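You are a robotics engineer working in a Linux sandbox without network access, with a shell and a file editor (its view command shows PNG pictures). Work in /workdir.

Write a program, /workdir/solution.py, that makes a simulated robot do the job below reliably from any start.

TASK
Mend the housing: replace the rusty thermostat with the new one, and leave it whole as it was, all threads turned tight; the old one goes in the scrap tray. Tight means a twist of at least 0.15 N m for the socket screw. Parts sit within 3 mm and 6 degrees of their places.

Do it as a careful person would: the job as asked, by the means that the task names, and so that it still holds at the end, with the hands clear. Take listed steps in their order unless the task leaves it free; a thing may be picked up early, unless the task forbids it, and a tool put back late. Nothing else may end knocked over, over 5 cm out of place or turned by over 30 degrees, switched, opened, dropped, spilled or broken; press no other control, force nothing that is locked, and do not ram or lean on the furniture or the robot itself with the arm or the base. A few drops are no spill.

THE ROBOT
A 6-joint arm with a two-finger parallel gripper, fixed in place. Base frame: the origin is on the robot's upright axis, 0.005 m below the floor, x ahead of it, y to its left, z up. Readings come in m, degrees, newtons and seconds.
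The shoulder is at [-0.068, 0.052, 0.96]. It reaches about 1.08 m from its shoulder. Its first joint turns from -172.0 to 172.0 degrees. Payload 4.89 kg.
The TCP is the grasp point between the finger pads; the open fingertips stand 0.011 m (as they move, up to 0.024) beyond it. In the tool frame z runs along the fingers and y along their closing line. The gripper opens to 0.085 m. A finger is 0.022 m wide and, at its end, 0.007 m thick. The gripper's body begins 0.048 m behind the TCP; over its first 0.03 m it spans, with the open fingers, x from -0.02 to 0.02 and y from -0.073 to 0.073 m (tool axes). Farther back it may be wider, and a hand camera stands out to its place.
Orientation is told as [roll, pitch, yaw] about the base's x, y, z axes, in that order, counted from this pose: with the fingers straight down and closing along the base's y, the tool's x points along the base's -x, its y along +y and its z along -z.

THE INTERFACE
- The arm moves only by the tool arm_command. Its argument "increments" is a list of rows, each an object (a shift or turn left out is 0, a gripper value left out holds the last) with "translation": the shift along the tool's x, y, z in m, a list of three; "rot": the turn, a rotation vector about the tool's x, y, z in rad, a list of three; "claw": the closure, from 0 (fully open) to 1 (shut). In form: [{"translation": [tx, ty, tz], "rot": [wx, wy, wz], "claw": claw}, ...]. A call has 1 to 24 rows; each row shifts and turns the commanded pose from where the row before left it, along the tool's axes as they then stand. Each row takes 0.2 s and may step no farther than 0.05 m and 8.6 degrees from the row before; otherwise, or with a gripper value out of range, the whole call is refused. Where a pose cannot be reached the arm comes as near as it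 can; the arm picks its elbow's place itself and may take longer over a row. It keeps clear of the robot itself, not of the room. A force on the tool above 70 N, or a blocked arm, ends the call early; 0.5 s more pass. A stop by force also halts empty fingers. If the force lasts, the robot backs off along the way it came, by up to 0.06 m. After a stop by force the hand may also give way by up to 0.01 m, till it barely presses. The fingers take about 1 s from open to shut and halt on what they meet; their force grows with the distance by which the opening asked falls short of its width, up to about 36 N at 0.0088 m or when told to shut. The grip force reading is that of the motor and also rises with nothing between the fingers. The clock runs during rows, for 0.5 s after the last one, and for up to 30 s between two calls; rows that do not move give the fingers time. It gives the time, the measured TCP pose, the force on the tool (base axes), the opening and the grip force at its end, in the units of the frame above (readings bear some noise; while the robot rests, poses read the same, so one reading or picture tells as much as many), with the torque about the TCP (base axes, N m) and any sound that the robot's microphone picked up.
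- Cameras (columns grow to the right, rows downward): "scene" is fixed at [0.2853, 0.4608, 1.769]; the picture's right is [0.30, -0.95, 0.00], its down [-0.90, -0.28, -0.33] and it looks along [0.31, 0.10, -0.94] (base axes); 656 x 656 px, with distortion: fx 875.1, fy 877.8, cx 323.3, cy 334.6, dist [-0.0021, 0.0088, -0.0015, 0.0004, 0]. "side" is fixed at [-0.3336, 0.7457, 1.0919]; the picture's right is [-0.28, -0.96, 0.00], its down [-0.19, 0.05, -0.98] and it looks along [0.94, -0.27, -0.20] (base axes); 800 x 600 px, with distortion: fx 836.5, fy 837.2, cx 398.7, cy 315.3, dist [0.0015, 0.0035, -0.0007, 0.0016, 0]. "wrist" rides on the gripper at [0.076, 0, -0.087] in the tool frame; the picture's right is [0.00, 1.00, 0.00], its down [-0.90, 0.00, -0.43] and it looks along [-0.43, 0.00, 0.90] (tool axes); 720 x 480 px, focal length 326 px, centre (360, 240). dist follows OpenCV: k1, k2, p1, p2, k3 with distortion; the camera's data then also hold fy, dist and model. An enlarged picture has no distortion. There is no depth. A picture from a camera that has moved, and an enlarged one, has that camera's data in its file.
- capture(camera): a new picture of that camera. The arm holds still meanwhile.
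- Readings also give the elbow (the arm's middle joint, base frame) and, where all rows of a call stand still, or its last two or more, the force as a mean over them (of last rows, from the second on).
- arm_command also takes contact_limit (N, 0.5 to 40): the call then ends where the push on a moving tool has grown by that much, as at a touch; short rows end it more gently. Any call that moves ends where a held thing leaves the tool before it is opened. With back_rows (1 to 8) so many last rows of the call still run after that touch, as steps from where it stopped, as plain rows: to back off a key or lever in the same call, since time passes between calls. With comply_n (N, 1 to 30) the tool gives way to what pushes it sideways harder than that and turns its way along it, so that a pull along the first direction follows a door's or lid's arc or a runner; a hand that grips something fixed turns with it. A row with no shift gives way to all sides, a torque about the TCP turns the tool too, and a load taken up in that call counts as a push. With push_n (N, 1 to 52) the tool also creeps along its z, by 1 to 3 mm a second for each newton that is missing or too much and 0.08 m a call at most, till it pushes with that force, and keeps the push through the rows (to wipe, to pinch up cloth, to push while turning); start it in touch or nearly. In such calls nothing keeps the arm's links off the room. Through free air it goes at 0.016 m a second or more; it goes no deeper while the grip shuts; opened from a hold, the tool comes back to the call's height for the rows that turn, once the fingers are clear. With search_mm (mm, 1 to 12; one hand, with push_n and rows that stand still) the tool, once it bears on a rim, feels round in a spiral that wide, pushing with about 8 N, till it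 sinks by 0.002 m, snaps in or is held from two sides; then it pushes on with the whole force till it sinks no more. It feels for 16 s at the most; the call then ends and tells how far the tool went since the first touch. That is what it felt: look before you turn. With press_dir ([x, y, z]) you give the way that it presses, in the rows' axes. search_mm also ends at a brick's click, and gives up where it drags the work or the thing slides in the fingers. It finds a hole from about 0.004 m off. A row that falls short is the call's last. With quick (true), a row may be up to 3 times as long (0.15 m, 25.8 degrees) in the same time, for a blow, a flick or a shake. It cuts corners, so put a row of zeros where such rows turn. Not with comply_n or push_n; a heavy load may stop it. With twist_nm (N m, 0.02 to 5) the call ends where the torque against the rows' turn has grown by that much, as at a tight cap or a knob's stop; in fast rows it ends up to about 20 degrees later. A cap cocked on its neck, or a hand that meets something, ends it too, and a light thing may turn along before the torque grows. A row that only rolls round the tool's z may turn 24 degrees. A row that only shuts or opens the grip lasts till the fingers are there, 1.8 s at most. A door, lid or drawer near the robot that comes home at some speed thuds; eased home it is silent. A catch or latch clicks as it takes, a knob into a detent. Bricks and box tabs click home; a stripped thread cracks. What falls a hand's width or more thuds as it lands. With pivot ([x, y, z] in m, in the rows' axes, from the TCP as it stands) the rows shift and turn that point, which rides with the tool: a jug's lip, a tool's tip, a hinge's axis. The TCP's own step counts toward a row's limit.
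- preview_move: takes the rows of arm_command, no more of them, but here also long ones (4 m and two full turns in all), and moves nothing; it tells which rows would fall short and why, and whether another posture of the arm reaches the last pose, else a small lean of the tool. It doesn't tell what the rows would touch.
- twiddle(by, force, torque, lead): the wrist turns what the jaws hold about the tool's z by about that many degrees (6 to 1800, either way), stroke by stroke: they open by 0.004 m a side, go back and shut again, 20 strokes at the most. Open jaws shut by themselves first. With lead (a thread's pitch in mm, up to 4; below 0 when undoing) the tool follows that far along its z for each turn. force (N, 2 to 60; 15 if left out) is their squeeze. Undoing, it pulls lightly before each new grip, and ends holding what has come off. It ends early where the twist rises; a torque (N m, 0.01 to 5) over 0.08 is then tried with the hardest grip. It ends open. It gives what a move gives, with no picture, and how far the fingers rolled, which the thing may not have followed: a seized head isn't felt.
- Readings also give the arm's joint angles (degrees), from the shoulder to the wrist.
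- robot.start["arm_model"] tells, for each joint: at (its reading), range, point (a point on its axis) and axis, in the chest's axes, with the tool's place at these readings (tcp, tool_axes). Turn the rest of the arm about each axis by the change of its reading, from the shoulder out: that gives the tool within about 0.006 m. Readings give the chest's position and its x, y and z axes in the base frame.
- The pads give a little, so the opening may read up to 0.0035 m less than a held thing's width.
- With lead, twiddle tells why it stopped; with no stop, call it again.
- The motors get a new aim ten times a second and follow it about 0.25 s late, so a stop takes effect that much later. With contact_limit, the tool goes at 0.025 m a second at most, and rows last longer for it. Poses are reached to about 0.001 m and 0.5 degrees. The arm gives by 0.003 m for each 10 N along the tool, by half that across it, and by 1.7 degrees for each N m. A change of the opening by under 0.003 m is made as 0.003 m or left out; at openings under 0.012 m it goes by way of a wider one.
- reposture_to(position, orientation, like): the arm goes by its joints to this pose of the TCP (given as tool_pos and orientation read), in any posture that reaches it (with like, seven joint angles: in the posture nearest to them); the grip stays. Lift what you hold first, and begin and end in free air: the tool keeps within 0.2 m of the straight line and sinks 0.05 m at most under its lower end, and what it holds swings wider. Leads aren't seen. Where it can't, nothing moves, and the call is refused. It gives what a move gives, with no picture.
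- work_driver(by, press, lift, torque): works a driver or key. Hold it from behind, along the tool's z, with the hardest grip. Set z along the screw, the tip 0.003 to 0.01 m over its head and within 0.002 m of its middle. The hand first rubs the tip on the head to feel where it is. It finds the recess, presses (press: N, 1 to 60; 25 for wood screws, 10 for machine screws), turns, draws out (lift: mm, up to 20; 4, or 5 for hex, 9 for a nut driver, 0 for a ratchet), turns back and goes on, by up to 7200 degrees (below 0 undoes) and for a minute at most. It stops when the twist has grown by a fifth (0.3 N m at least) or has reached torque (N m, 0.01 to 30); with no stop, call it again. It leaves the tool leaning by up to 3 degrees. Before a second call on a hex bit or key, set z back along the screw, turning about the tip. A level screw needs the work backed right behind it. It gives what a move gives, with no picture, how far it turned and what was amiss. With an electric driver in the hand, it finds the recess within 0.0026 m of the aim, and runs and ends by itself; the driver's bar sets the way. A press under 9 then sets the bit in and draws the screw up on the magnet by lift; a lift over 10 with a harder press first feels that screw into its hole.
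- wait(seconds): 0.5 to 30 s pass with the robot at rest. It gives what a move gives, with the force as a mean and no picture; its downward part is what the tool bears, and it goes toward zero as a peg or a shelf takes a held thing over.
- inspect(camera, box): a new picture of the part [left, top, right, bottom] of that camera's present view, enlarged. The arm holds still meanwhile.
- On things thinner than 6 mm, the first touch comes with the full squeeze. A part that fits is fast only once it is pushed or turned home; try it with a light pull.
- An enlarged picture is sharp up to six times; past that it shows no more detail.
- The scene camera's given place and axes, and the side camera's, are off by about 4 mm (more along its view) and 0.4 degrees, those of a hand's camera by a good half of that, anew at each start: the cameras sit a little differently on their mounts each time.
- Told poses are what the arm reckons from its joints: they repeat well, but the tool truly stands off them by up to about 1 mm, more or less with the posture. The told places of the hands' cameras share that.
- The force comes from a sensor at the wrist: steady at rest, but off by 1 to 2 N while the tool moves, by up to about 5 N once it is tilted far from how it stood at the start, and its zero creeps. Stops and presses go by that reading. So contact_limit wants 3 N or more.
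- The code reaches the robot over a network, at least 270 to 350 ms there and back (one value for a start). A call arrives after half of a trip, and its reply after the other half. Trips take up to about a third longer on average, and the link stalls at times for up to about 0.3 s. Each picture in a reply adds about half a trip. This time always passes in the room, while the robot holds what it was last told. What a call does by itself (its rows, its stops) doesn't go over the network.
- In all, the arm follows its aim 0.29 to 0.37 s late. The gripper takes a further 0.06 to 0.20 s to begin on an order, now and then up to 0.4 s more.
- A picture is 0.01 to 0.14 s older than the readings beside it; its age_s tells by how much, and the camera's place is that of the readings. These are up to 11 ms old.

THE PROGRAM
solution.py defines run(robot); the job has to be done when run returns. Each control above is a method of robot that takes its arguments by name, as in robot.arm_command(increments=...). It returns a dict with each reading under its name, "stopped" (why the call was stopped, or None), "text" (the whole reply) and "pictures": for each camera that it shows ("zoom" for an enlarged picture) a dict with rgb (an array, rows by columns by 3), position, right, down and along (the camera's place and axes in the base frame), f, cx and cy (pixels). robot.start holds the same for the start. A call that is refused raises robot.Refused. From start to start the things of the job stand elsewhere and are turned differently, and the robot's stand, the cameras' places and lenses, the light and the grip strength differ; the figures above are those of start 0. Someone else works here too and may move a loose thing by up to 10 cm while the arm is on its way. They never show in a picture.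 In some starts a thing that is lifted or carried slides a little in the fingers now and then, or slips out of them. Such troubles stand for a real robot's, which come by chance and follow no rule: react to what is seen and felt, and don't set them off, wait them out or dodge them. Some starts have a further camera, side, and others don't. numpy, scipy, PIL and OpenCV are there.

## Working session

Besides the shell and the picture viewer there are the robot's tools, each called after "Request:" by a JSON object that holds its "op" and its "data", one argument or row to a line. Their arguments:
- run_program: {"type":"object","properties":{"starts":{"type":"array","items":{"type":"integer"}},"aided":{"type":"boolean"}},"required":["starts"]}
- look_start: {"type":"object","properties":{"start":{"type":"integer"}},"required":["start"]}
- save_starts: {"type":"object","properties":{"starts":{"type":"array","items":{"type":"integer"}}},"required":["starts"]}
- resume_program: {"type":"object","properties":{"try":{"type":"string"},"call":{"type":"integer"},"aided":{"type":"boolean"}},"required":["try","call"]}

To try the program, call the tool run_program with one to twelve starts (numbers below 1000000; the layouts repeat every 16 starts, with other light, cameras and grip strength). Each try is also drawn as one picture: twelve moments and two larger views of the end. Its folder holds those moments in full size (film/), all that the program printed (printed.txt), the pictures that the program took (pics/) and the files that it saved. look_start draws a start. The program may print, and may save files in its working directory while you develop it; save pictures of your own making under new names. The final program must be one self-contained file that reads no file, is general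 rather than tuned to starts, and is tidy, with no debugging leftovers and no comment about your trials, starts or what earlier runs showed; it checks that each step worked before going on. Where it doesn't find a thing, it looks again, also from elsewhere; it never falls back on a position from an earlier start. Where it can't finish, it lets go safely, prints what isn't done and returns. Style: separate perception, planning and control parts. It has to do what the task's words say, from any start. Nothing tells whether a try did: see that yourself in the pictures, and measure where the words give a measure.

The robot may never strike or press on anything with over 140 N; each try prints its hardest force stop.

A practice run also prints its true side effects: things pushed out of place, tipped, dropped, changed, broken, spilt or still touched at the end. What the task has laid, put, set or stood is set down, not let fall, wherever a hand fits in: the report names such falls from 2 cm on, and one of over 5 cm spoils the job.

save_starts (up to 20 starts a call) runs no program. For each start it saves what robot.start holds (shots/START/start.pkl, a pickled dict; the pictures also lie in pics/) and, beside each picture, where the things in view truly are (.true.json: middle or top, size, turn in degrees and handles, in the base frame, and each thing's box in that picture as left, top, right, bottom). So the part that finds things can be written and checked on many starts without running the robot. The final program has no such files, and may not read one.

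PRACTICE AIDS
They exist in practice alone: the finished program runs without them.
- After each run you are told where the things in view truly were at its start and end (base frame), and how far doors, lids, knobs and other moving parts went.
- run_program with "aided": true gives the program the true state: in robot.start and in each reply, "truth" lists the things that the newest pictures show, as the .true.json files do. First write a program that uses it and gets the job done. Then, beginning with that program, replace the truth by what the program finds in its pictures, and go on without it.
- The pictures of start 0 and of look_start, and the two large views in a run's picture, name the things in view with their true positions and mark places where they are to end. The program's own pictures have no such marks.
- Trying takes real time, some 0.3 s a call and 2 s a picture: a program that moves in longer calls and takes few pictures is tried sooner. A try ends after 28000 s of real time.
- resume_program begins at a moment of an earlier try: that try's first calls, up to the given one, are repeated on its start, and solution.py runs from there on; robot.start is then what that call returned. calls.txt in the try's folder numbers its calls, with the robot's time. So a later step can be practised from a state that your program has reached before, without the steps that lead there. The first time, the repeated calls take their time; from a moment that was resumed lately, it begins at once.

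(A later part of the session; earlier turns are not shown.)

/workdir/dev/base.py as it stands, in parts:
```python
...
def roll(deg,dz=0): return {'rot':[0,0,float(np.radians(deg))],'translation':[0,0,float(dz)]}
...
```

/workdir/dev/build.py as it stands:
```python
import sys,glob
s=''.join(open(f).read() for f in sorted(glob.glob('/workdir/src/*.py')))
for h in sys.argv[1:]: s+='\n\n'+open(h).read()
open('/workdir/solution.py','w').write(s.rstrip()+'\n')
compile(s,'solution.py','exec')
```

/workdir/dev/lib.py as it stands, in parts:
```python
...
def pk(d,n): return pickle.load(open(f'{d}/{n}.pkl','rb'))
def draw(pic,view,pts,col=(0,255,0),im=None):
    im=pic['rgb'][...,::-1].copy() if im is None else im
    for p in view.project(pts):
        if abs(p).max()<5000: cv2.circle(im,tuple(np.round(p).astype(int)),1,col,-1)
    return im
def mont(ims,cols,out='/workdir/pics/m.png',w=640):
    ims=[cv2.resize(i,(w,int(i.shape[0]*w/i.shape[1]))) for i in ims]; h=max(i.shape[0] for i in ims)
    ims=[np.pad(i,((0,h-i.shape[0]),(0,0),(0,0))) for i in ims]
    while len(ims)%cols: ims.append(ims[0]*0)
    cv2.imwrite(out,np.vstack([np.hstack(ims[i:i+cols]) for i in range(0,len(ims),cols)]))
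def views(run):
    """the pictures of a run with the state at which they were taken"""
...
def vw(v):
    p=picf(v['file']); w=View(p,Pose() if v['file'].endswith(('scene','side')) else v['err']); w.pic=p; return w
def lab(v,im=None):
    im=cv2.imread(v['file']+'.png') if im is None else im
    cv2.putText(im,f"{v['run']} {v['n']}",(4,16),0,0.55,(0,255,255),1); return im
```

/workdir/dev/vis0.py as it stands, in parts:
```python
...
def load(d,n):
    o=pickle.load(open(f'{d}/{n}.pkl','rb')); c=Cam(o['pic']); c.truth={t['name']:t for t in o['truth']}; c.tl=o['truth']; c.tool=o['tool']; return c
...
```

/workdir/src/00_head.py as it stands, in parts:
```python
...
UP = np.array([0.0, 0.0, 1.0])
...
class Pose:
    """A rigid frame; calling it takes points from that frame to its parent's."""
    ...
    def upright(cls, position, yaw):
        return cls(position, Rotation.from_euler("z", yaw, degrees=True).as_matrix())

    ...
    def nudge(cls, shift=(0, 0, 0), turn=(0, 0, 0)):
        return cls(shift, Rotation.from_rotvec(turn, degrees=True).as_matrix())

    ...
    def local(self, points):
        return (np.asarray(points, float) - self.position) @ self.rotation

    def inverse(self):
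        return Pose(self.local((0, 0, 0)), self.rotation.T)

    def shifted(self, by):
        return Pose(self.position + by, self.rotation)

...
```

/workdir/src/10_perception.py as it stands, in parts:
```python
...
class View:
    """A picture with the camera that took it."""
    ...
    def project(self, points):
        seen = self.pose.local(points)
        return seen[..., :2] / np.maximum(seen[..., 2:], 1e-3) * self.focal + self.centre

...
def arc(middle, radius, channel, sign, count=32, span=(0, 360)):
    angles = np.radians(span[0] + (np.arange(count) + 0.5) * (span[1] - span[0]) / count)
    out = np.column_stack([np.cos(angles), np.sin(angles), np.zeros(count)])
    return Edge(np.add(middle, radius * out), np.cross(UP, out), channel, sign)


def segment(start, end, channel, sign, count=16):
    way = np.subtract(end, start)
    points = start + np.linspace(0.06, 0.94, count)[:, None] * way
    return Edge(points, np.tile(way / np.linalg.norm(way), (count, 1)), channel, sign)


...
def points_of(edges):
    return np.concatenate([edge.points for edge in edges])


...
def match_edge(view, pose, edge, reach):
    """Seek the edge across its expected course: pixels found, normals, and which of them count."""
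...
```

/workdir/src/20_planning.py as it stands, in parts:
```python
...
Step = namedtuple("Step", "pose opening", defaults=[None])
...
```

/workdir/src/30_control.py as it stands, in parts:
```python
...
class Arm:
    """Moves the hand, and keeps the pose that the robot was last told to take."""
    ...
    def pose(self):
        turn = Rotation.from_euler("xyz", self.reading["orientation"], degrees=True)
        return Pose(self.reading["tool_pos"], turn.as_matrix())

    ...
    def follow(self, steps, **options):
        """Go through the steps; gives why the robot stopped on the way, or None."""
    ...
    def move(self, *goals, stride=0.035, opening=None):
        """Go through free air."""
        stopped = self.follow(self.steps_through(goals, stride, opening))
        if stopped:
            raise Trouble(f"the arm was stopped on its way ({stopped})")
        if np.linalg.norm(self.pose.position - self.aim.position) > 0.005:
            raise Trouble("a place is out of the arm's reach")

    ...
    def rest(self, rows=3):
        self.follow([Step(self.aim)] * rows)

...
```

View /workdir/pics/m.png

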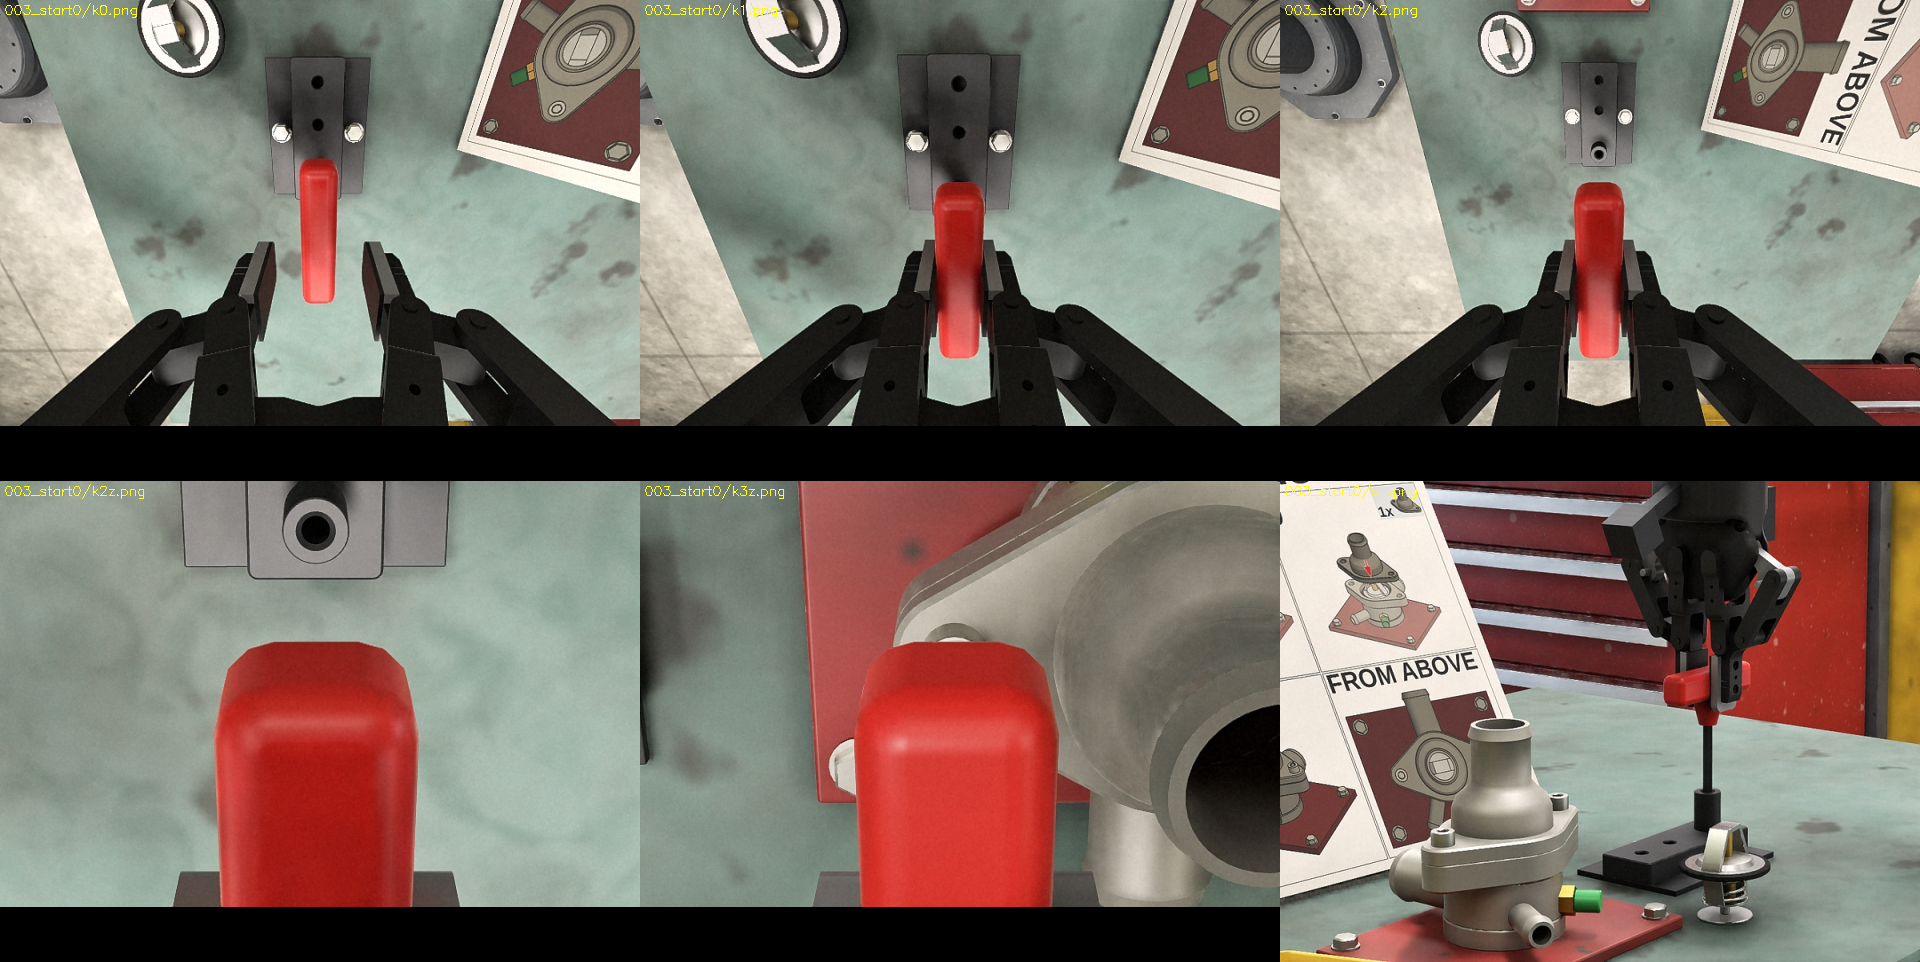

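```bash
cd /workdir && cat > dev/geom3.py <<'EOF'
exec(open('dev/lib.py').read())
cal=pickle.load(open('dev/calib.pkl','rb'))
def err(m): return Pose(m[:3],Rotation.from_rotvec(m[3:]).as_matrix())
def handle(eye,g):
    a,b,top,bot,r=g/1000
    C=np.array([(x*(a-r),y*(b-r),z) for x in(1,-1) for y in(1,-1) for z in(top-r,bot+r)])
    flat=(C-eye)[:,:2]/(eye[2]-C[:,2:])
    ring=C[cv2.convexHull(flat.astype(np.float32),returnPoints=False)[:,0]]
    E=[]
    for p,q in zip(ring,np.roll(ring,-1,0)):
        t=(q-p)/np.linalg.norm(q-p); s=eye-p; s-=t*(s@t); d=np.linalg.norm(s); s/=d
        n=np.cross(t,s)*np.sqrt(1-(r/d)**2)+s*r/d
        E.append(segment(p+r*n,q+r*n,'redness2',1,30 if np.linalg.norm(q-p)>0.03 else 8))
    return E
def prep(v): v.channels['redness2']=v.channels['redness']*60; return v
items=[]
for d in sorted(glob.glob('runs/012_*')):
    P,m=cal[d]; H=Pose.upright(P[:3],np.degrees(P[3])); K=H@Pose((0.219,0.015,0.018))
    for n in('s0f','s90f','s180'): 
        v=prep(View(pk(d,n)['pic'],err(m))); v.pic=pk(d,n)['pic']; items.append((v,K))
g=np.array([40,9,110,90,5.])
for ch in('red','redness2'):
  for rng in(8,4,3):
    obs=[[match_edge(v,K,e._replace(channel=ch),rng) for e in handle(K.local(v.pose.position),g)] for v,K in items]
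    def res(g): return np.concatenate([((v.project(K(e.points))-px)*n).sum(1)*ok for (v,K),o in zip(items,obs) for e,(px,n,ok) in zip(handle(K.local(v.pose.position),g),o)])
    r=least_squares(res,g,loss='cauchy'); g=r.x
  print(ch,g,np.median(abs(r.fun)))
ims=[draw(v.pic,v,K(points_of(handle(K.local(v.pose.position),g)))) for v,K in items[:3]]
# screw
def screw(g):
    g=g/1000
    return [arc((0,0,0.028),g[0],'light',-1,24),arc((0,0,0.028-g[1]),g[2],'light',1,12,(110,250)),arc((0,0,0.028-g[3]),g[4],'light',0,10,(-50,50)),arc((0,0,g[5]),0.0065,'light',-1,8,(150,210)),arc((0,0,g[6]),g[7],'light',1,14,(110,250)),
      segment((0,g[7],0.012),(0,g[7],0.002),'light',1,6),segment((0,-g[7],0.002),(0,-g[7],0.012),'light',1,6)]
items=[]
for r in('013_start0','013_start17','013_start18','013_start19'):
    for v in views(r):
        if 'fit_screw' in v['stack'] and v['w']>0.018:
            s=np.sign(v['H'].local(v['hand'].position)[0]); items.append((vw(v),Pose(v['H']((s*0.048,0,0.058)),v['hand'].rotation),True))
        elif {'park_screw','fit_screw'}&set(v['stack']) and v['w']<0.015:
            items.append((vw(v),v['hand']@Pose((0,0,-0.0445 if 'park_screw' in v['stack'] else -0.043)),False))
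g=np.array([3.6,0.3,6.3,0.3,6.3,20.3,0.8,4]); ng=len(g); x=np.r_[g,np.zeros(4*len(items))]
def ps(x,i): c=x[ng+4*i:ng+4*i+4]; return items[i][1]@Pose((0,0,0.028))@Pose.nudge(c[:3]/1000,(0,c[3],0))@Pose((0,0,-0.028))
for rng in(12,6,3,3):
    obs=[[match_edge(v,ps(x,i),e,rng) for e in screw(x[:ng])[:4 if k else 7]] for i,(v,K,k) in enumerate(items)]
    def res(x):
        E=screw(x[:ng]); return np.concatenate([((v.project(ps(x,i)(e.points))-px)*n).sum(1)*ok for i,((v,K,k),o) in enumerate(zip(items,obs)) for e,(px,n,ok) in zip(E,o)]+[x[ng+4*i:ng+4*i+4]*([3,3,3,3] if k[2] else [1,1,1,1]) for i,k in enumerate(items)]+[(x[:ng]-g)*(5 if rng>8 else 1)])
    r=least_squares(res,x,loss='soft_l1',max_nfev=15); x=r.x
print(x[:ng],np.median(abs(r.fun))); print(np.c_[x[ng:].reshape(-1,4),[k[2] for k in items]])
ims+=[draw(v.pic,v,ps(x,i)(points_of(screw(x[:ng])))) for i,(v,K,k) in enumerate(items)][3:6]
for v in views('013_start17'):
    if 'refit_outlet' in v['stack']: ims.append(lab(v))
mont(ims,3)
EOF
python3 dev/geom3.py
```

```text
Traceback (most recent call last):
  File "/workdir/dev/geom3.py", line 26, in <module>
    r=least_squares(res,g,loss='cauchy'); g=r.x
  File "/workdir/dev/geom3.py", line 25, in res
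    def res(g): return np.concatenate([((v.project(K(e.points))-px)*n).sum(1)*ok for (v,K),o in zip(items,obs) for e,(px,n,ok) in zip(handle(K.local(v.pose.position),g),o)])
                                         ~~~~~~~~~~~~~~~~~~~~~~^~~
ValueError: operands could not be broadcast together with shapes (8,2) (30,2) 
```

View /workdir/pics/m.png

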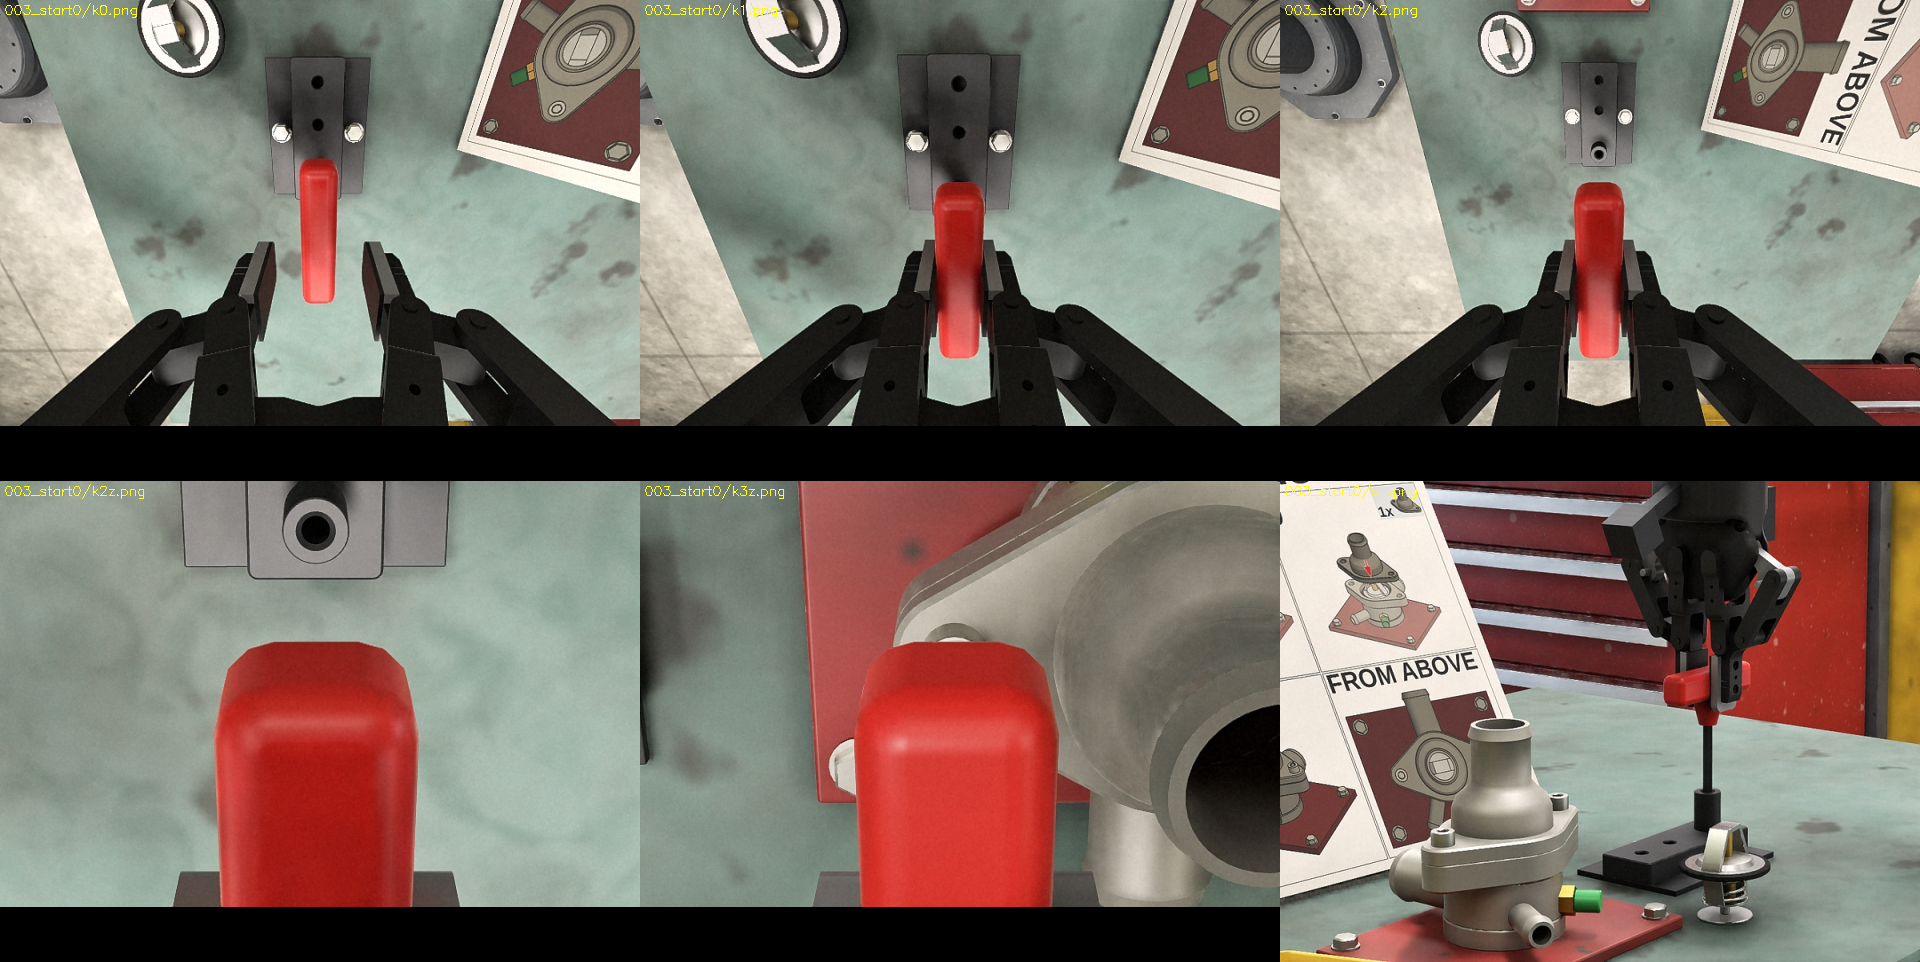

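```bash
cd /workdir && python3 - <<'EOF'
s=open('dev/geom3.py').read()
s=s.replace("flat=(C-eye)[:,:2]/(eye[2]-C[:,2:])","C0=np.array([(x*.035,y*.004,z) for x in(1,-1) for y in(1,-1) for z in(.105,.095)]); flat=(C0-eye)[:,:2]/(eye[2]-C0[:,2:])")
open('dev/geom3.py','w').write(s)
EOF
python3 dev/geom3.py
```

```text
red [ 39.88   8.94 110.28  89.92   5.45] 0.2405813145759394
redness2 [ 39.76   8.79 110.47  89.88   5.91] 0.2825969295758692
[ 3.72  1.31  5.68  0.15  6.16 19.83  1.69  4.05] 0.2177272243673835
[[-0.26 -0.12 -0.08 -0.47  0.  ]
 [ 0.8   0.22 -0.47  0.    0.  ]
 [-0.04  0.09 -0.33 -0.1   0.  ]
 [ 0.36  0.15 -0.03 -0.1   0.  ]
 [-0.08  0.1   0.31 -0.1   0.  ]
 [ 0.07  0.11  0.18 -0.09  1.  ]
 [ 0.27  0.14  0.83 -1.03  0.  ]
 [-0.01  0.31  0.08 -0.24  1.  ]
 [ 0.17 -0.09  0.09 -0.21  0.  ]
 [ 0.3  -0.48  0.47 -0.09  0.  ]
 [ 0.58 -0.37  0.25 -0.12  0.  ]
 [ 0.27 -0.15  0.07 -0.06  1.  ]
 [ 0.91  0.03 -0.14  0.66  0.  ]
 [ 0.4  -0.17  0.25 -0.06  1.  ]
 [-0.72  0.15  0.3  -0.38  0.  ]
 [-0.1  -0.07 -0.22 -0.33  0.  ]]
```

View /workdir/pics/m.png

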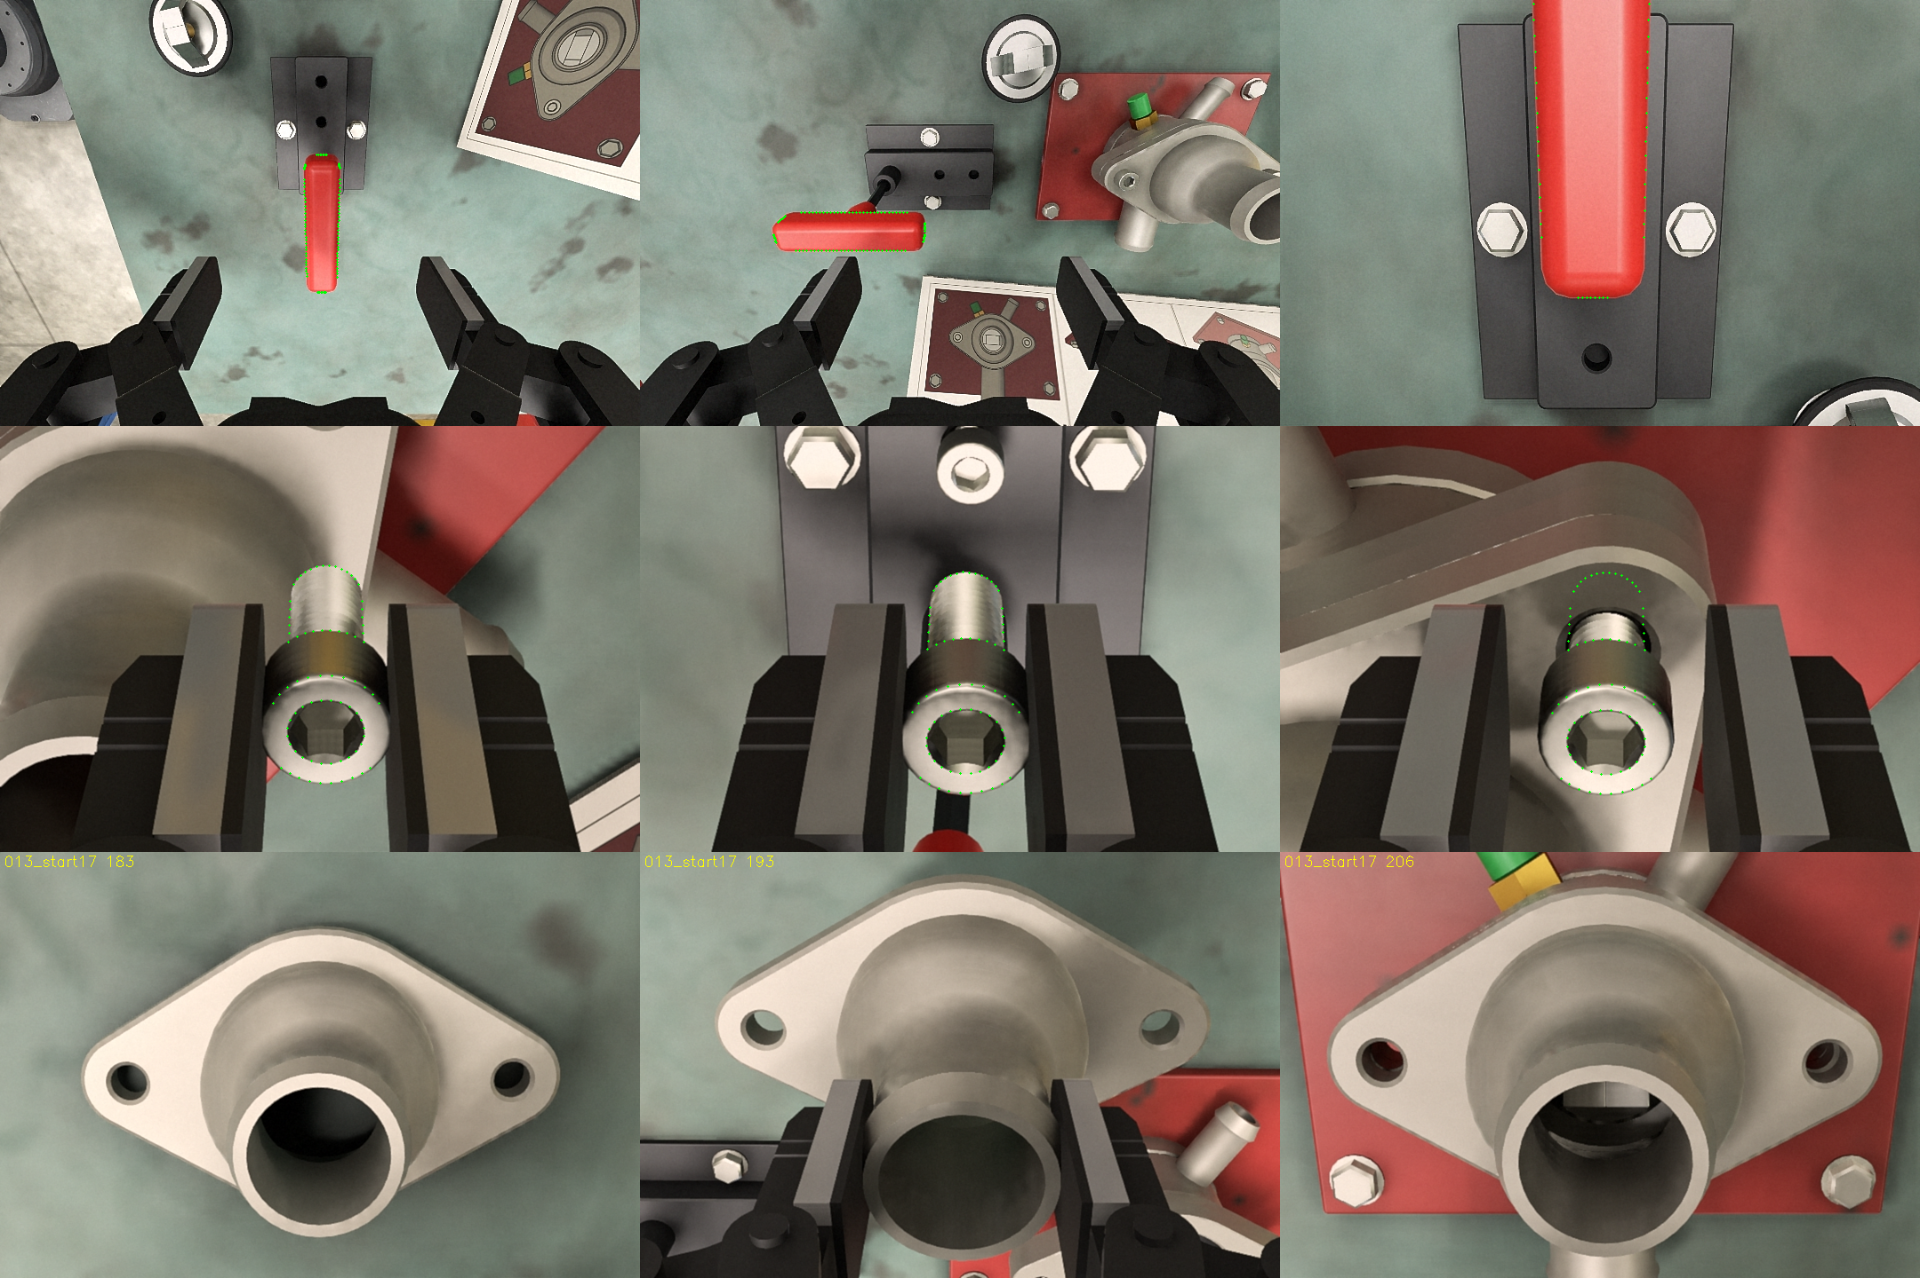

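```bash
cd /workdir && cat > dev/x_track.py <<'EOF'
def run(robot):
    np.set_printoptions(precision=1,suppress=True,linewidth=200)
    a=Arm(robot); G=Pose.upright((0.5,0.45,0.95),40); a.move(G)
    b=np.radians(a.bearing); F=Pose.upright((0,0,0),np.degrees(np.arctan2(0.45,0.44)))
    f=open('log.txt','w')
    def rep(tag): print(tag,'aim',F.local(a.aim.position-G.position)*1000,'err',F.local(a.pose.position-a.aim.position)*1000,np.round((a.aim.inverse()@a.pose).turn*10)/10,file=f)
    rep('start'); a.rest(5); rep('rest'); a.rest(10); rep('rest')
    for ax in range(3):
        d=F.rotation[:,ax]
        for s in [0.3]*6+[-0.3]*7+[1,1,1,-1,-1,-1]:
            a.follow([Step(a.aim.shifted(d*s/1000))]); rep(f'ax{ax} {s}')
    rng=np.random.default_rng(0)
    for stride in(0.02,0.002):
      for k in range(6):
        a.move(G.shifted(rng.uniform(-.02,.02,3)+[0,0,.05])); a.move(G.shifted(0.02*UP)); rep('hover'); a.move(G,stride=stride); rep(f'down {stride}')
EOF
python3 dev/build.py dev/x_track.py
```

```text
(no output)
```

Request:
{"op": "run_program", "data": {
  "starts": [18],
  "aided": true
}}

```text
start 18: the program ran to its end; ended at 129 s after 97 calls; force stops 0; side effects: none; picture: runs/014_start18/film.png
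truly, at the start (base frame, m): new thermostat middle [0.395, 0.596, 0.774], turned 148.0 degrees; water outlet middle [0.476, 0.677, 0.84], turned -40.0 degrees; socket screw middle [0.439, 0.708, 0.811], turned -40.0 degrees; socket screw middle [0.513, 0.646, 0.811], turned -40.0 degrees; scrap top [0.287, 0.831, 0.75], turned -26.0 degrees; hex key middle [0.654, 0.548, 0.819], turned -40.0 degrees
truly, at the end (base frame, m): new thermostat middle [0.395, 0.596, 0.774], turned 148.0 degrees; water outlet middle [0.476, 0.677, 0.84], turned -40.0 degrees; socket screw middle [0.439, 0.708, 0.811], turned -40.0 degrees; socket screw middle [0.513, 0.646, 0.811], turned -40.0 degrees; scrap top [0.287, 0.831, 0.75], turned -26.0 degrees; hex key middle [0.654, 0.548, 0.819], turned -40.0 degrees
```

```bash
cd /workdir && cat runs/014_start18/log.txt | sed -E 's/ +/ /g'
```

```text
start aim [0. 0. 0.] err [ 0.2 -0.4 -0.1] [0.3 0. 0.2]
rest aim [0. 0. 0.] err [-0.1 -0.2 -0.1] [ 0.2 -0.1 0.1]
rest aim [0. 0. 0.] err [-0.1 -0.2 -0.1] [ 0.2 -0.1 0.1]
ax0 0.3 aim [0.3 0. 0. ] err [-0.4 -0.2 -0.1] [ 0.2 -0.1 0.1]
ax0 0.3 aim [0.6 0. 0. ] err [-0.7 -0.2 -0.1] [ 0.2 -0.1 0.1]
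ax0 0.3 aim [0.9 0. 0. ] err [ 0.8 -0.4 0.3] [ 0.2 -0.1 0.1]
ax0 0.3 aim [1.2 0. 0. ] err [ 0.4 -0.4 0.2] [ 0.2 -0.1 0.1]
ax0 0.3 aim [1.5 0. 0. ] err [ 0.1 -0.4 0.2] [ 0.2 -0.1 0.1]
ax0 0.3 aim [1.8 0. 0. ] err [-0.2 -0.4 0.2] [ 0.2 -0.1 0.1]
ax0 -0.3 aim [1.5 0. 0. ] err [ 0.1 -0.4 0.2] [ 0.2 -0.1 0.1]
ax0 -0.3 aim [1.2 0. 0. ] err [ 0.4 -0.4 0.2] [ 0.2 -0.1 0.1]
ax0 -0.3 aim [0.9 0. 0. ] err [ 0.7 -0.4 0.2] [ 0.2 -0.1 0.1]
ax0 -0.3 aim [0.6 0. 0. ] err [-0.7 -0.1 -0.1] [ 0.2 -0.1 0.1]
ax0 -0.3 aim [0.3 0. 0. ] err [-0.3 -0.1 0. ] [ 0.2 -0.1 0.1]
ax0 -0.3 aim [-0. 0. 0.] err [-0. -0.1 0. ] [ 0.2 -0.1 0.1]
ax0 -0.3 aim [-0.3 0. 0. ] err [ 0.3 -0.1 0. ] [ 0.2 -0.1 0.1]
ax0 1 aim [0.7 0. 0. ] err [-0.7 -0.1 0. ] [ 0.2 -0.1 0.1]
ax0 1 aim [1.7 0. 0. ] err [-0.2 -0.6 0.3] [ 0.2 -0.1 0.1]
ax0 1 aim [2.7 0. 0. ] err [ 0.1 -0.1 0.2] [ 0.2 -0.1 0.1]
ax0 -1 aim [1.7 0. 0. ] err [-0.1 -0.5 0.2] [ 0.3 -0.1 0.1]
ax0 -1 aim [0.7 0. 0. ] err [-0.6 -0.1 0.1] [ 0.2 -0.1 0.1]
ax0 -1 aim [-0.3 0. 0. ] err [ 0.4 -0.1 0.2] [ 0.2 -0.1 0.1]
ax1 0.3 aim [-0.3 0.3 0. ] err [ 0.4 -0.4 0.2] [ 0.2 -0.1 0.1]
ax1 0.3 aim [-0.3 0.6 0. ] err [0. 0.1 0.3] [ 0.2 -0.1 0.1]
ax1 0.3 aim [-0.3 0.9 0. ] err [ 0. -0.2 0.3] [ 0.2 -0.1 0.1]
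ax1 0.3 aim [-0.3 1.2 0. ] err [ 0. -0.5 0.3] [ 0.2 -0.1 0.1]
ax1 0.3 aim [-0.3 1.5 0. ] err [ 0. -0.8 0.3] [ 0.2 -0.1 0.1]
ax1 0.3 aim [-0.3 1.8 0. ] err [-0.3 -0. 0. ] [ 0.2 -0.1 0.1]
ax1 -0.3 aim [-0.3 1.5 0. ] err [-0.2 0.2 0. ] [ 0.2 -0.1 0.1]
ax1 -0.3 aim [-0.3 1.2 0. ] err [ 0.1 -0.4 0.1] [ 0.2 -0.1 0.1]
ax1 -0.3 aim [-0.3 0.9 0. ] err [ 0. -0. 0.1] [ 0.2 -0.1 0.1]
ax1 -0.3 aim [-0.3 0.6 0. ] err [0. 0.3 0.1] [ 0.2 -0.1 0.1]
ax1 -0.3 aim [-0.3 0.3 0. ] err [0. 0.6 0.1] [ 0.2 -0.1 0.1]
ax1 -0.3 aim [-0.3 0. 0. ] err [ 0.4 -0.3 0.2] [ 0.2 -0.1 0.1]
ax1 -0.3 aim [-0.3 -0.3 0. ] err [-0.4 -0.5 0.1] [ 0.2 -0.1 0.1]
ax1 1 aim [-0.3 0.7 0. ] err [ 0.1 -0.1 0.4] [ 0.2 -0.1 0.1]
ax1 1 aim [-0.3 1.7 0. ] err [-0.5 0.1 0.2] [ 0.2 -0.1 0.1]
ax1 1 aim [-0.3 2.7 0. ] err [-0. 0.1 0.1] [ 0.2 -0.1 0.1]
ax1 -1 aim [-0.3 1.7 0. ] err [-0.2 -0.3 0.2] [ 0.3 -0.1 0.1]
ax1 -1 aim [-0.3 0.7 0. ] err [ 0.2 -0.3 0.4] [ 0.2 -0.1 0.1]
ax1 -1 aim [-0.3 -0.3 0. ] err [-0.3 -0.4 0.3] [ 0.3 -0.1 0.1]
ax2 0.3 aim [-0.3 -0.3 0.3] err [-0.2 -0.5 0.1] [ 0.2 -0.1 0.1]
ax2 0.3 aim [-0.3 -0.3 0.6] err [-0.2 -0.5 -0.2] [ 0.2 -0.1 0.1]
ax2 0.3 aim [-0.3 -0.3 0.9] err [-0.1 -0.5 0.2] [ 0.2 -0.1 0.1]
ax2 0.3 aim [-0.3 -0.3 1.2] err [-0.1 -0.4 -0.2] [ 0.2 -0.1 0.1]
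ax2 0.3 aim [-0.3 -0.3 1.5] err [-0.1 -0.4 -0.4] [ 0.2 -0.1 0.1]
ax2 0.3 aim [-0.3 -0.3 1.8] err [-0.1 -0.6 0.7] [ 0.2 -0.1 0.1]
ax2 -0.3 aim [-0.3 -0.3 1.5] err [-0.1 -0.6 0.9] [ 0.2 -0.1 0.1]
ax2 -0.3 aim [-0.3 -0.3 1.2] err [-0.3 -0.4 0.1] [ 0.2 -0.1 0.1]
ax2 -0.3 aim [-0.3 -0.3 0.9] err [-0.2 -0.5 0.4] [ 0.2 -0.1 0.1]
ax2 -0.3 aim [-0.3 -0.3 0.6] err [-0.3 -0.4 0.7] [ 0.2 -0.1 0.1]
ax2 -0.3 aim [-0.3 -0.3 0.3] err [-0.4 -0.5 0. ] [ 0.2 -0.1 0.1]
ax2 -0.3 aim [-0.3 -0.3 0. ] err [-0.4 -0.5 0.3] [ 0.2 -0.1 0.1]
ax2 -0.3 aim [-0.3 -0.3 -0.3] err [-0.4 -0.5 0.6] [ 0.2 -0.1 0.1]
ax2 1 aim [-0.3 -0.3 0.7] err [-0.1 -0.6 0.4] [ 0.2 -0.1 0.1]
ax2 1 aim [-0.3 -0.3 1.7] err [-0.1 -0.5 0.6] [ 0.2 -0.1 0.1]
ax2 1 aim [-0.3 -0.3 2.7] err [-0.3 -0.4 0.5] [ 0.2 -0.1 0.1]
ax2 -1 aim [-0.3 -0.3 1.7] err [-0.2 -0.5 0.5] [ 0.2 -0.1 0.1]
ax2 -1 aim [-0.3 -0.3 0.7] err [-0.3 -0.5 0.7] [ 0.2 -0.1 0.1]
ax2 -1 aim [-0.3 -0.3 -0.3] err [-0.1 -0.4 0.5] [ 0.2 -0.1 0.1]
hover aim [ 0. 0. 20.] err [-0.6 0. 0.2] [ 0.2 -0.1 0.1]
down 0.02 aim [0. 0. 0.] err [0. 0. 0.5] [ 0.2 -0.1 0.1]
hover aim [ 0. 0. 20.] err [ 0.1 -0.2 0.1] [0.3 0. 0.1]
down 0.02 aim [0. 0. 0.] err [ 0.2 -0.2 0.6] [ 0.2 -0.1 0.1]
hover aim [ 0. 0. 20.] err [-0.5 -0.3 0.4] [ 0.3 -0.1 0.1]
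down 0.02 aim [0. 0. 0.] err [-0.2 -0.2 0.3] [ 0.2 -0.1 0.1]
hover aim [ 0. 0. 20.] err [-0.2 -0.1 -0.2] [ 0.3 -0.2 0.1]
down 0.02 aim [0. 0. 0.] err [-0.1 0. 0.4] [ 0.2 -0.1 0.1]
hover aim [ 0. 0. 20.] err [-0.4 -0.1 0.5] [ 0. 0.1 -0. ]
down 0.02 aim [0. 0. 0.] err [ 0.1 -0.4 0.9] [-0. 0.1 0.1]
hover aim [ 0. 0. 20.] err [-0.8 0.1 0.2] [0.1 0.1 0.1]
down 0.02 aim [0. 0. 0.] err [-0.4 0. 0.8] [-0. 0.1 0.1]
hover aim [ 0. 0. 20.] err [-0.3 -0.1 0.3] [-0. 0.1 0.1]
down 0.002 aim [0. 0. 0.] err [-0.1 -0.3 0.2] [-0. 0.1 0.1]
hover aim [ 0. 0. 20.] err [-0.5 -0.2 0.4] [ 0. 0.1 -0. ]
down 0.002 aim [0. 0. 0.] err [ 0.1 -0.1 -0.1] [-0. 0.1 0.1]
hover aim [ 0. 0. 20.] err [-0.8 0.1 0.2] [-0. 0.1 0.1]
down 0.002 aim [0. 0. 0.] err [-0.1 -0.2 0.1] [-0. 0.1 0.1]
hover aim [ 0. 0. 20.] err [-0.5 -0.5 0. ] [-0. 0.1 0.1]
down 0.002 aim [0. 0. 0.] err [-0.1 -0.5 0.8] [-0. 0.1 0.1]
hover aim [ 0. 0. 20.] err [-0.2 -0.2 0.5] [ 0. 0.1 -0. ]
down 0.002 aim [0. 0. 0.] err [-0.1 -0.2 0.8] [-0. 0.1 0.1]
hover aim [ 0. 0. 20.] err [ 0.3 -0.7 0.1] [-0. 0.1 0.1]
down 0.002 aim [0. 0. 0.] err [ 0.1 -0.7 0. ] [-0. 0.1 0.1]
```

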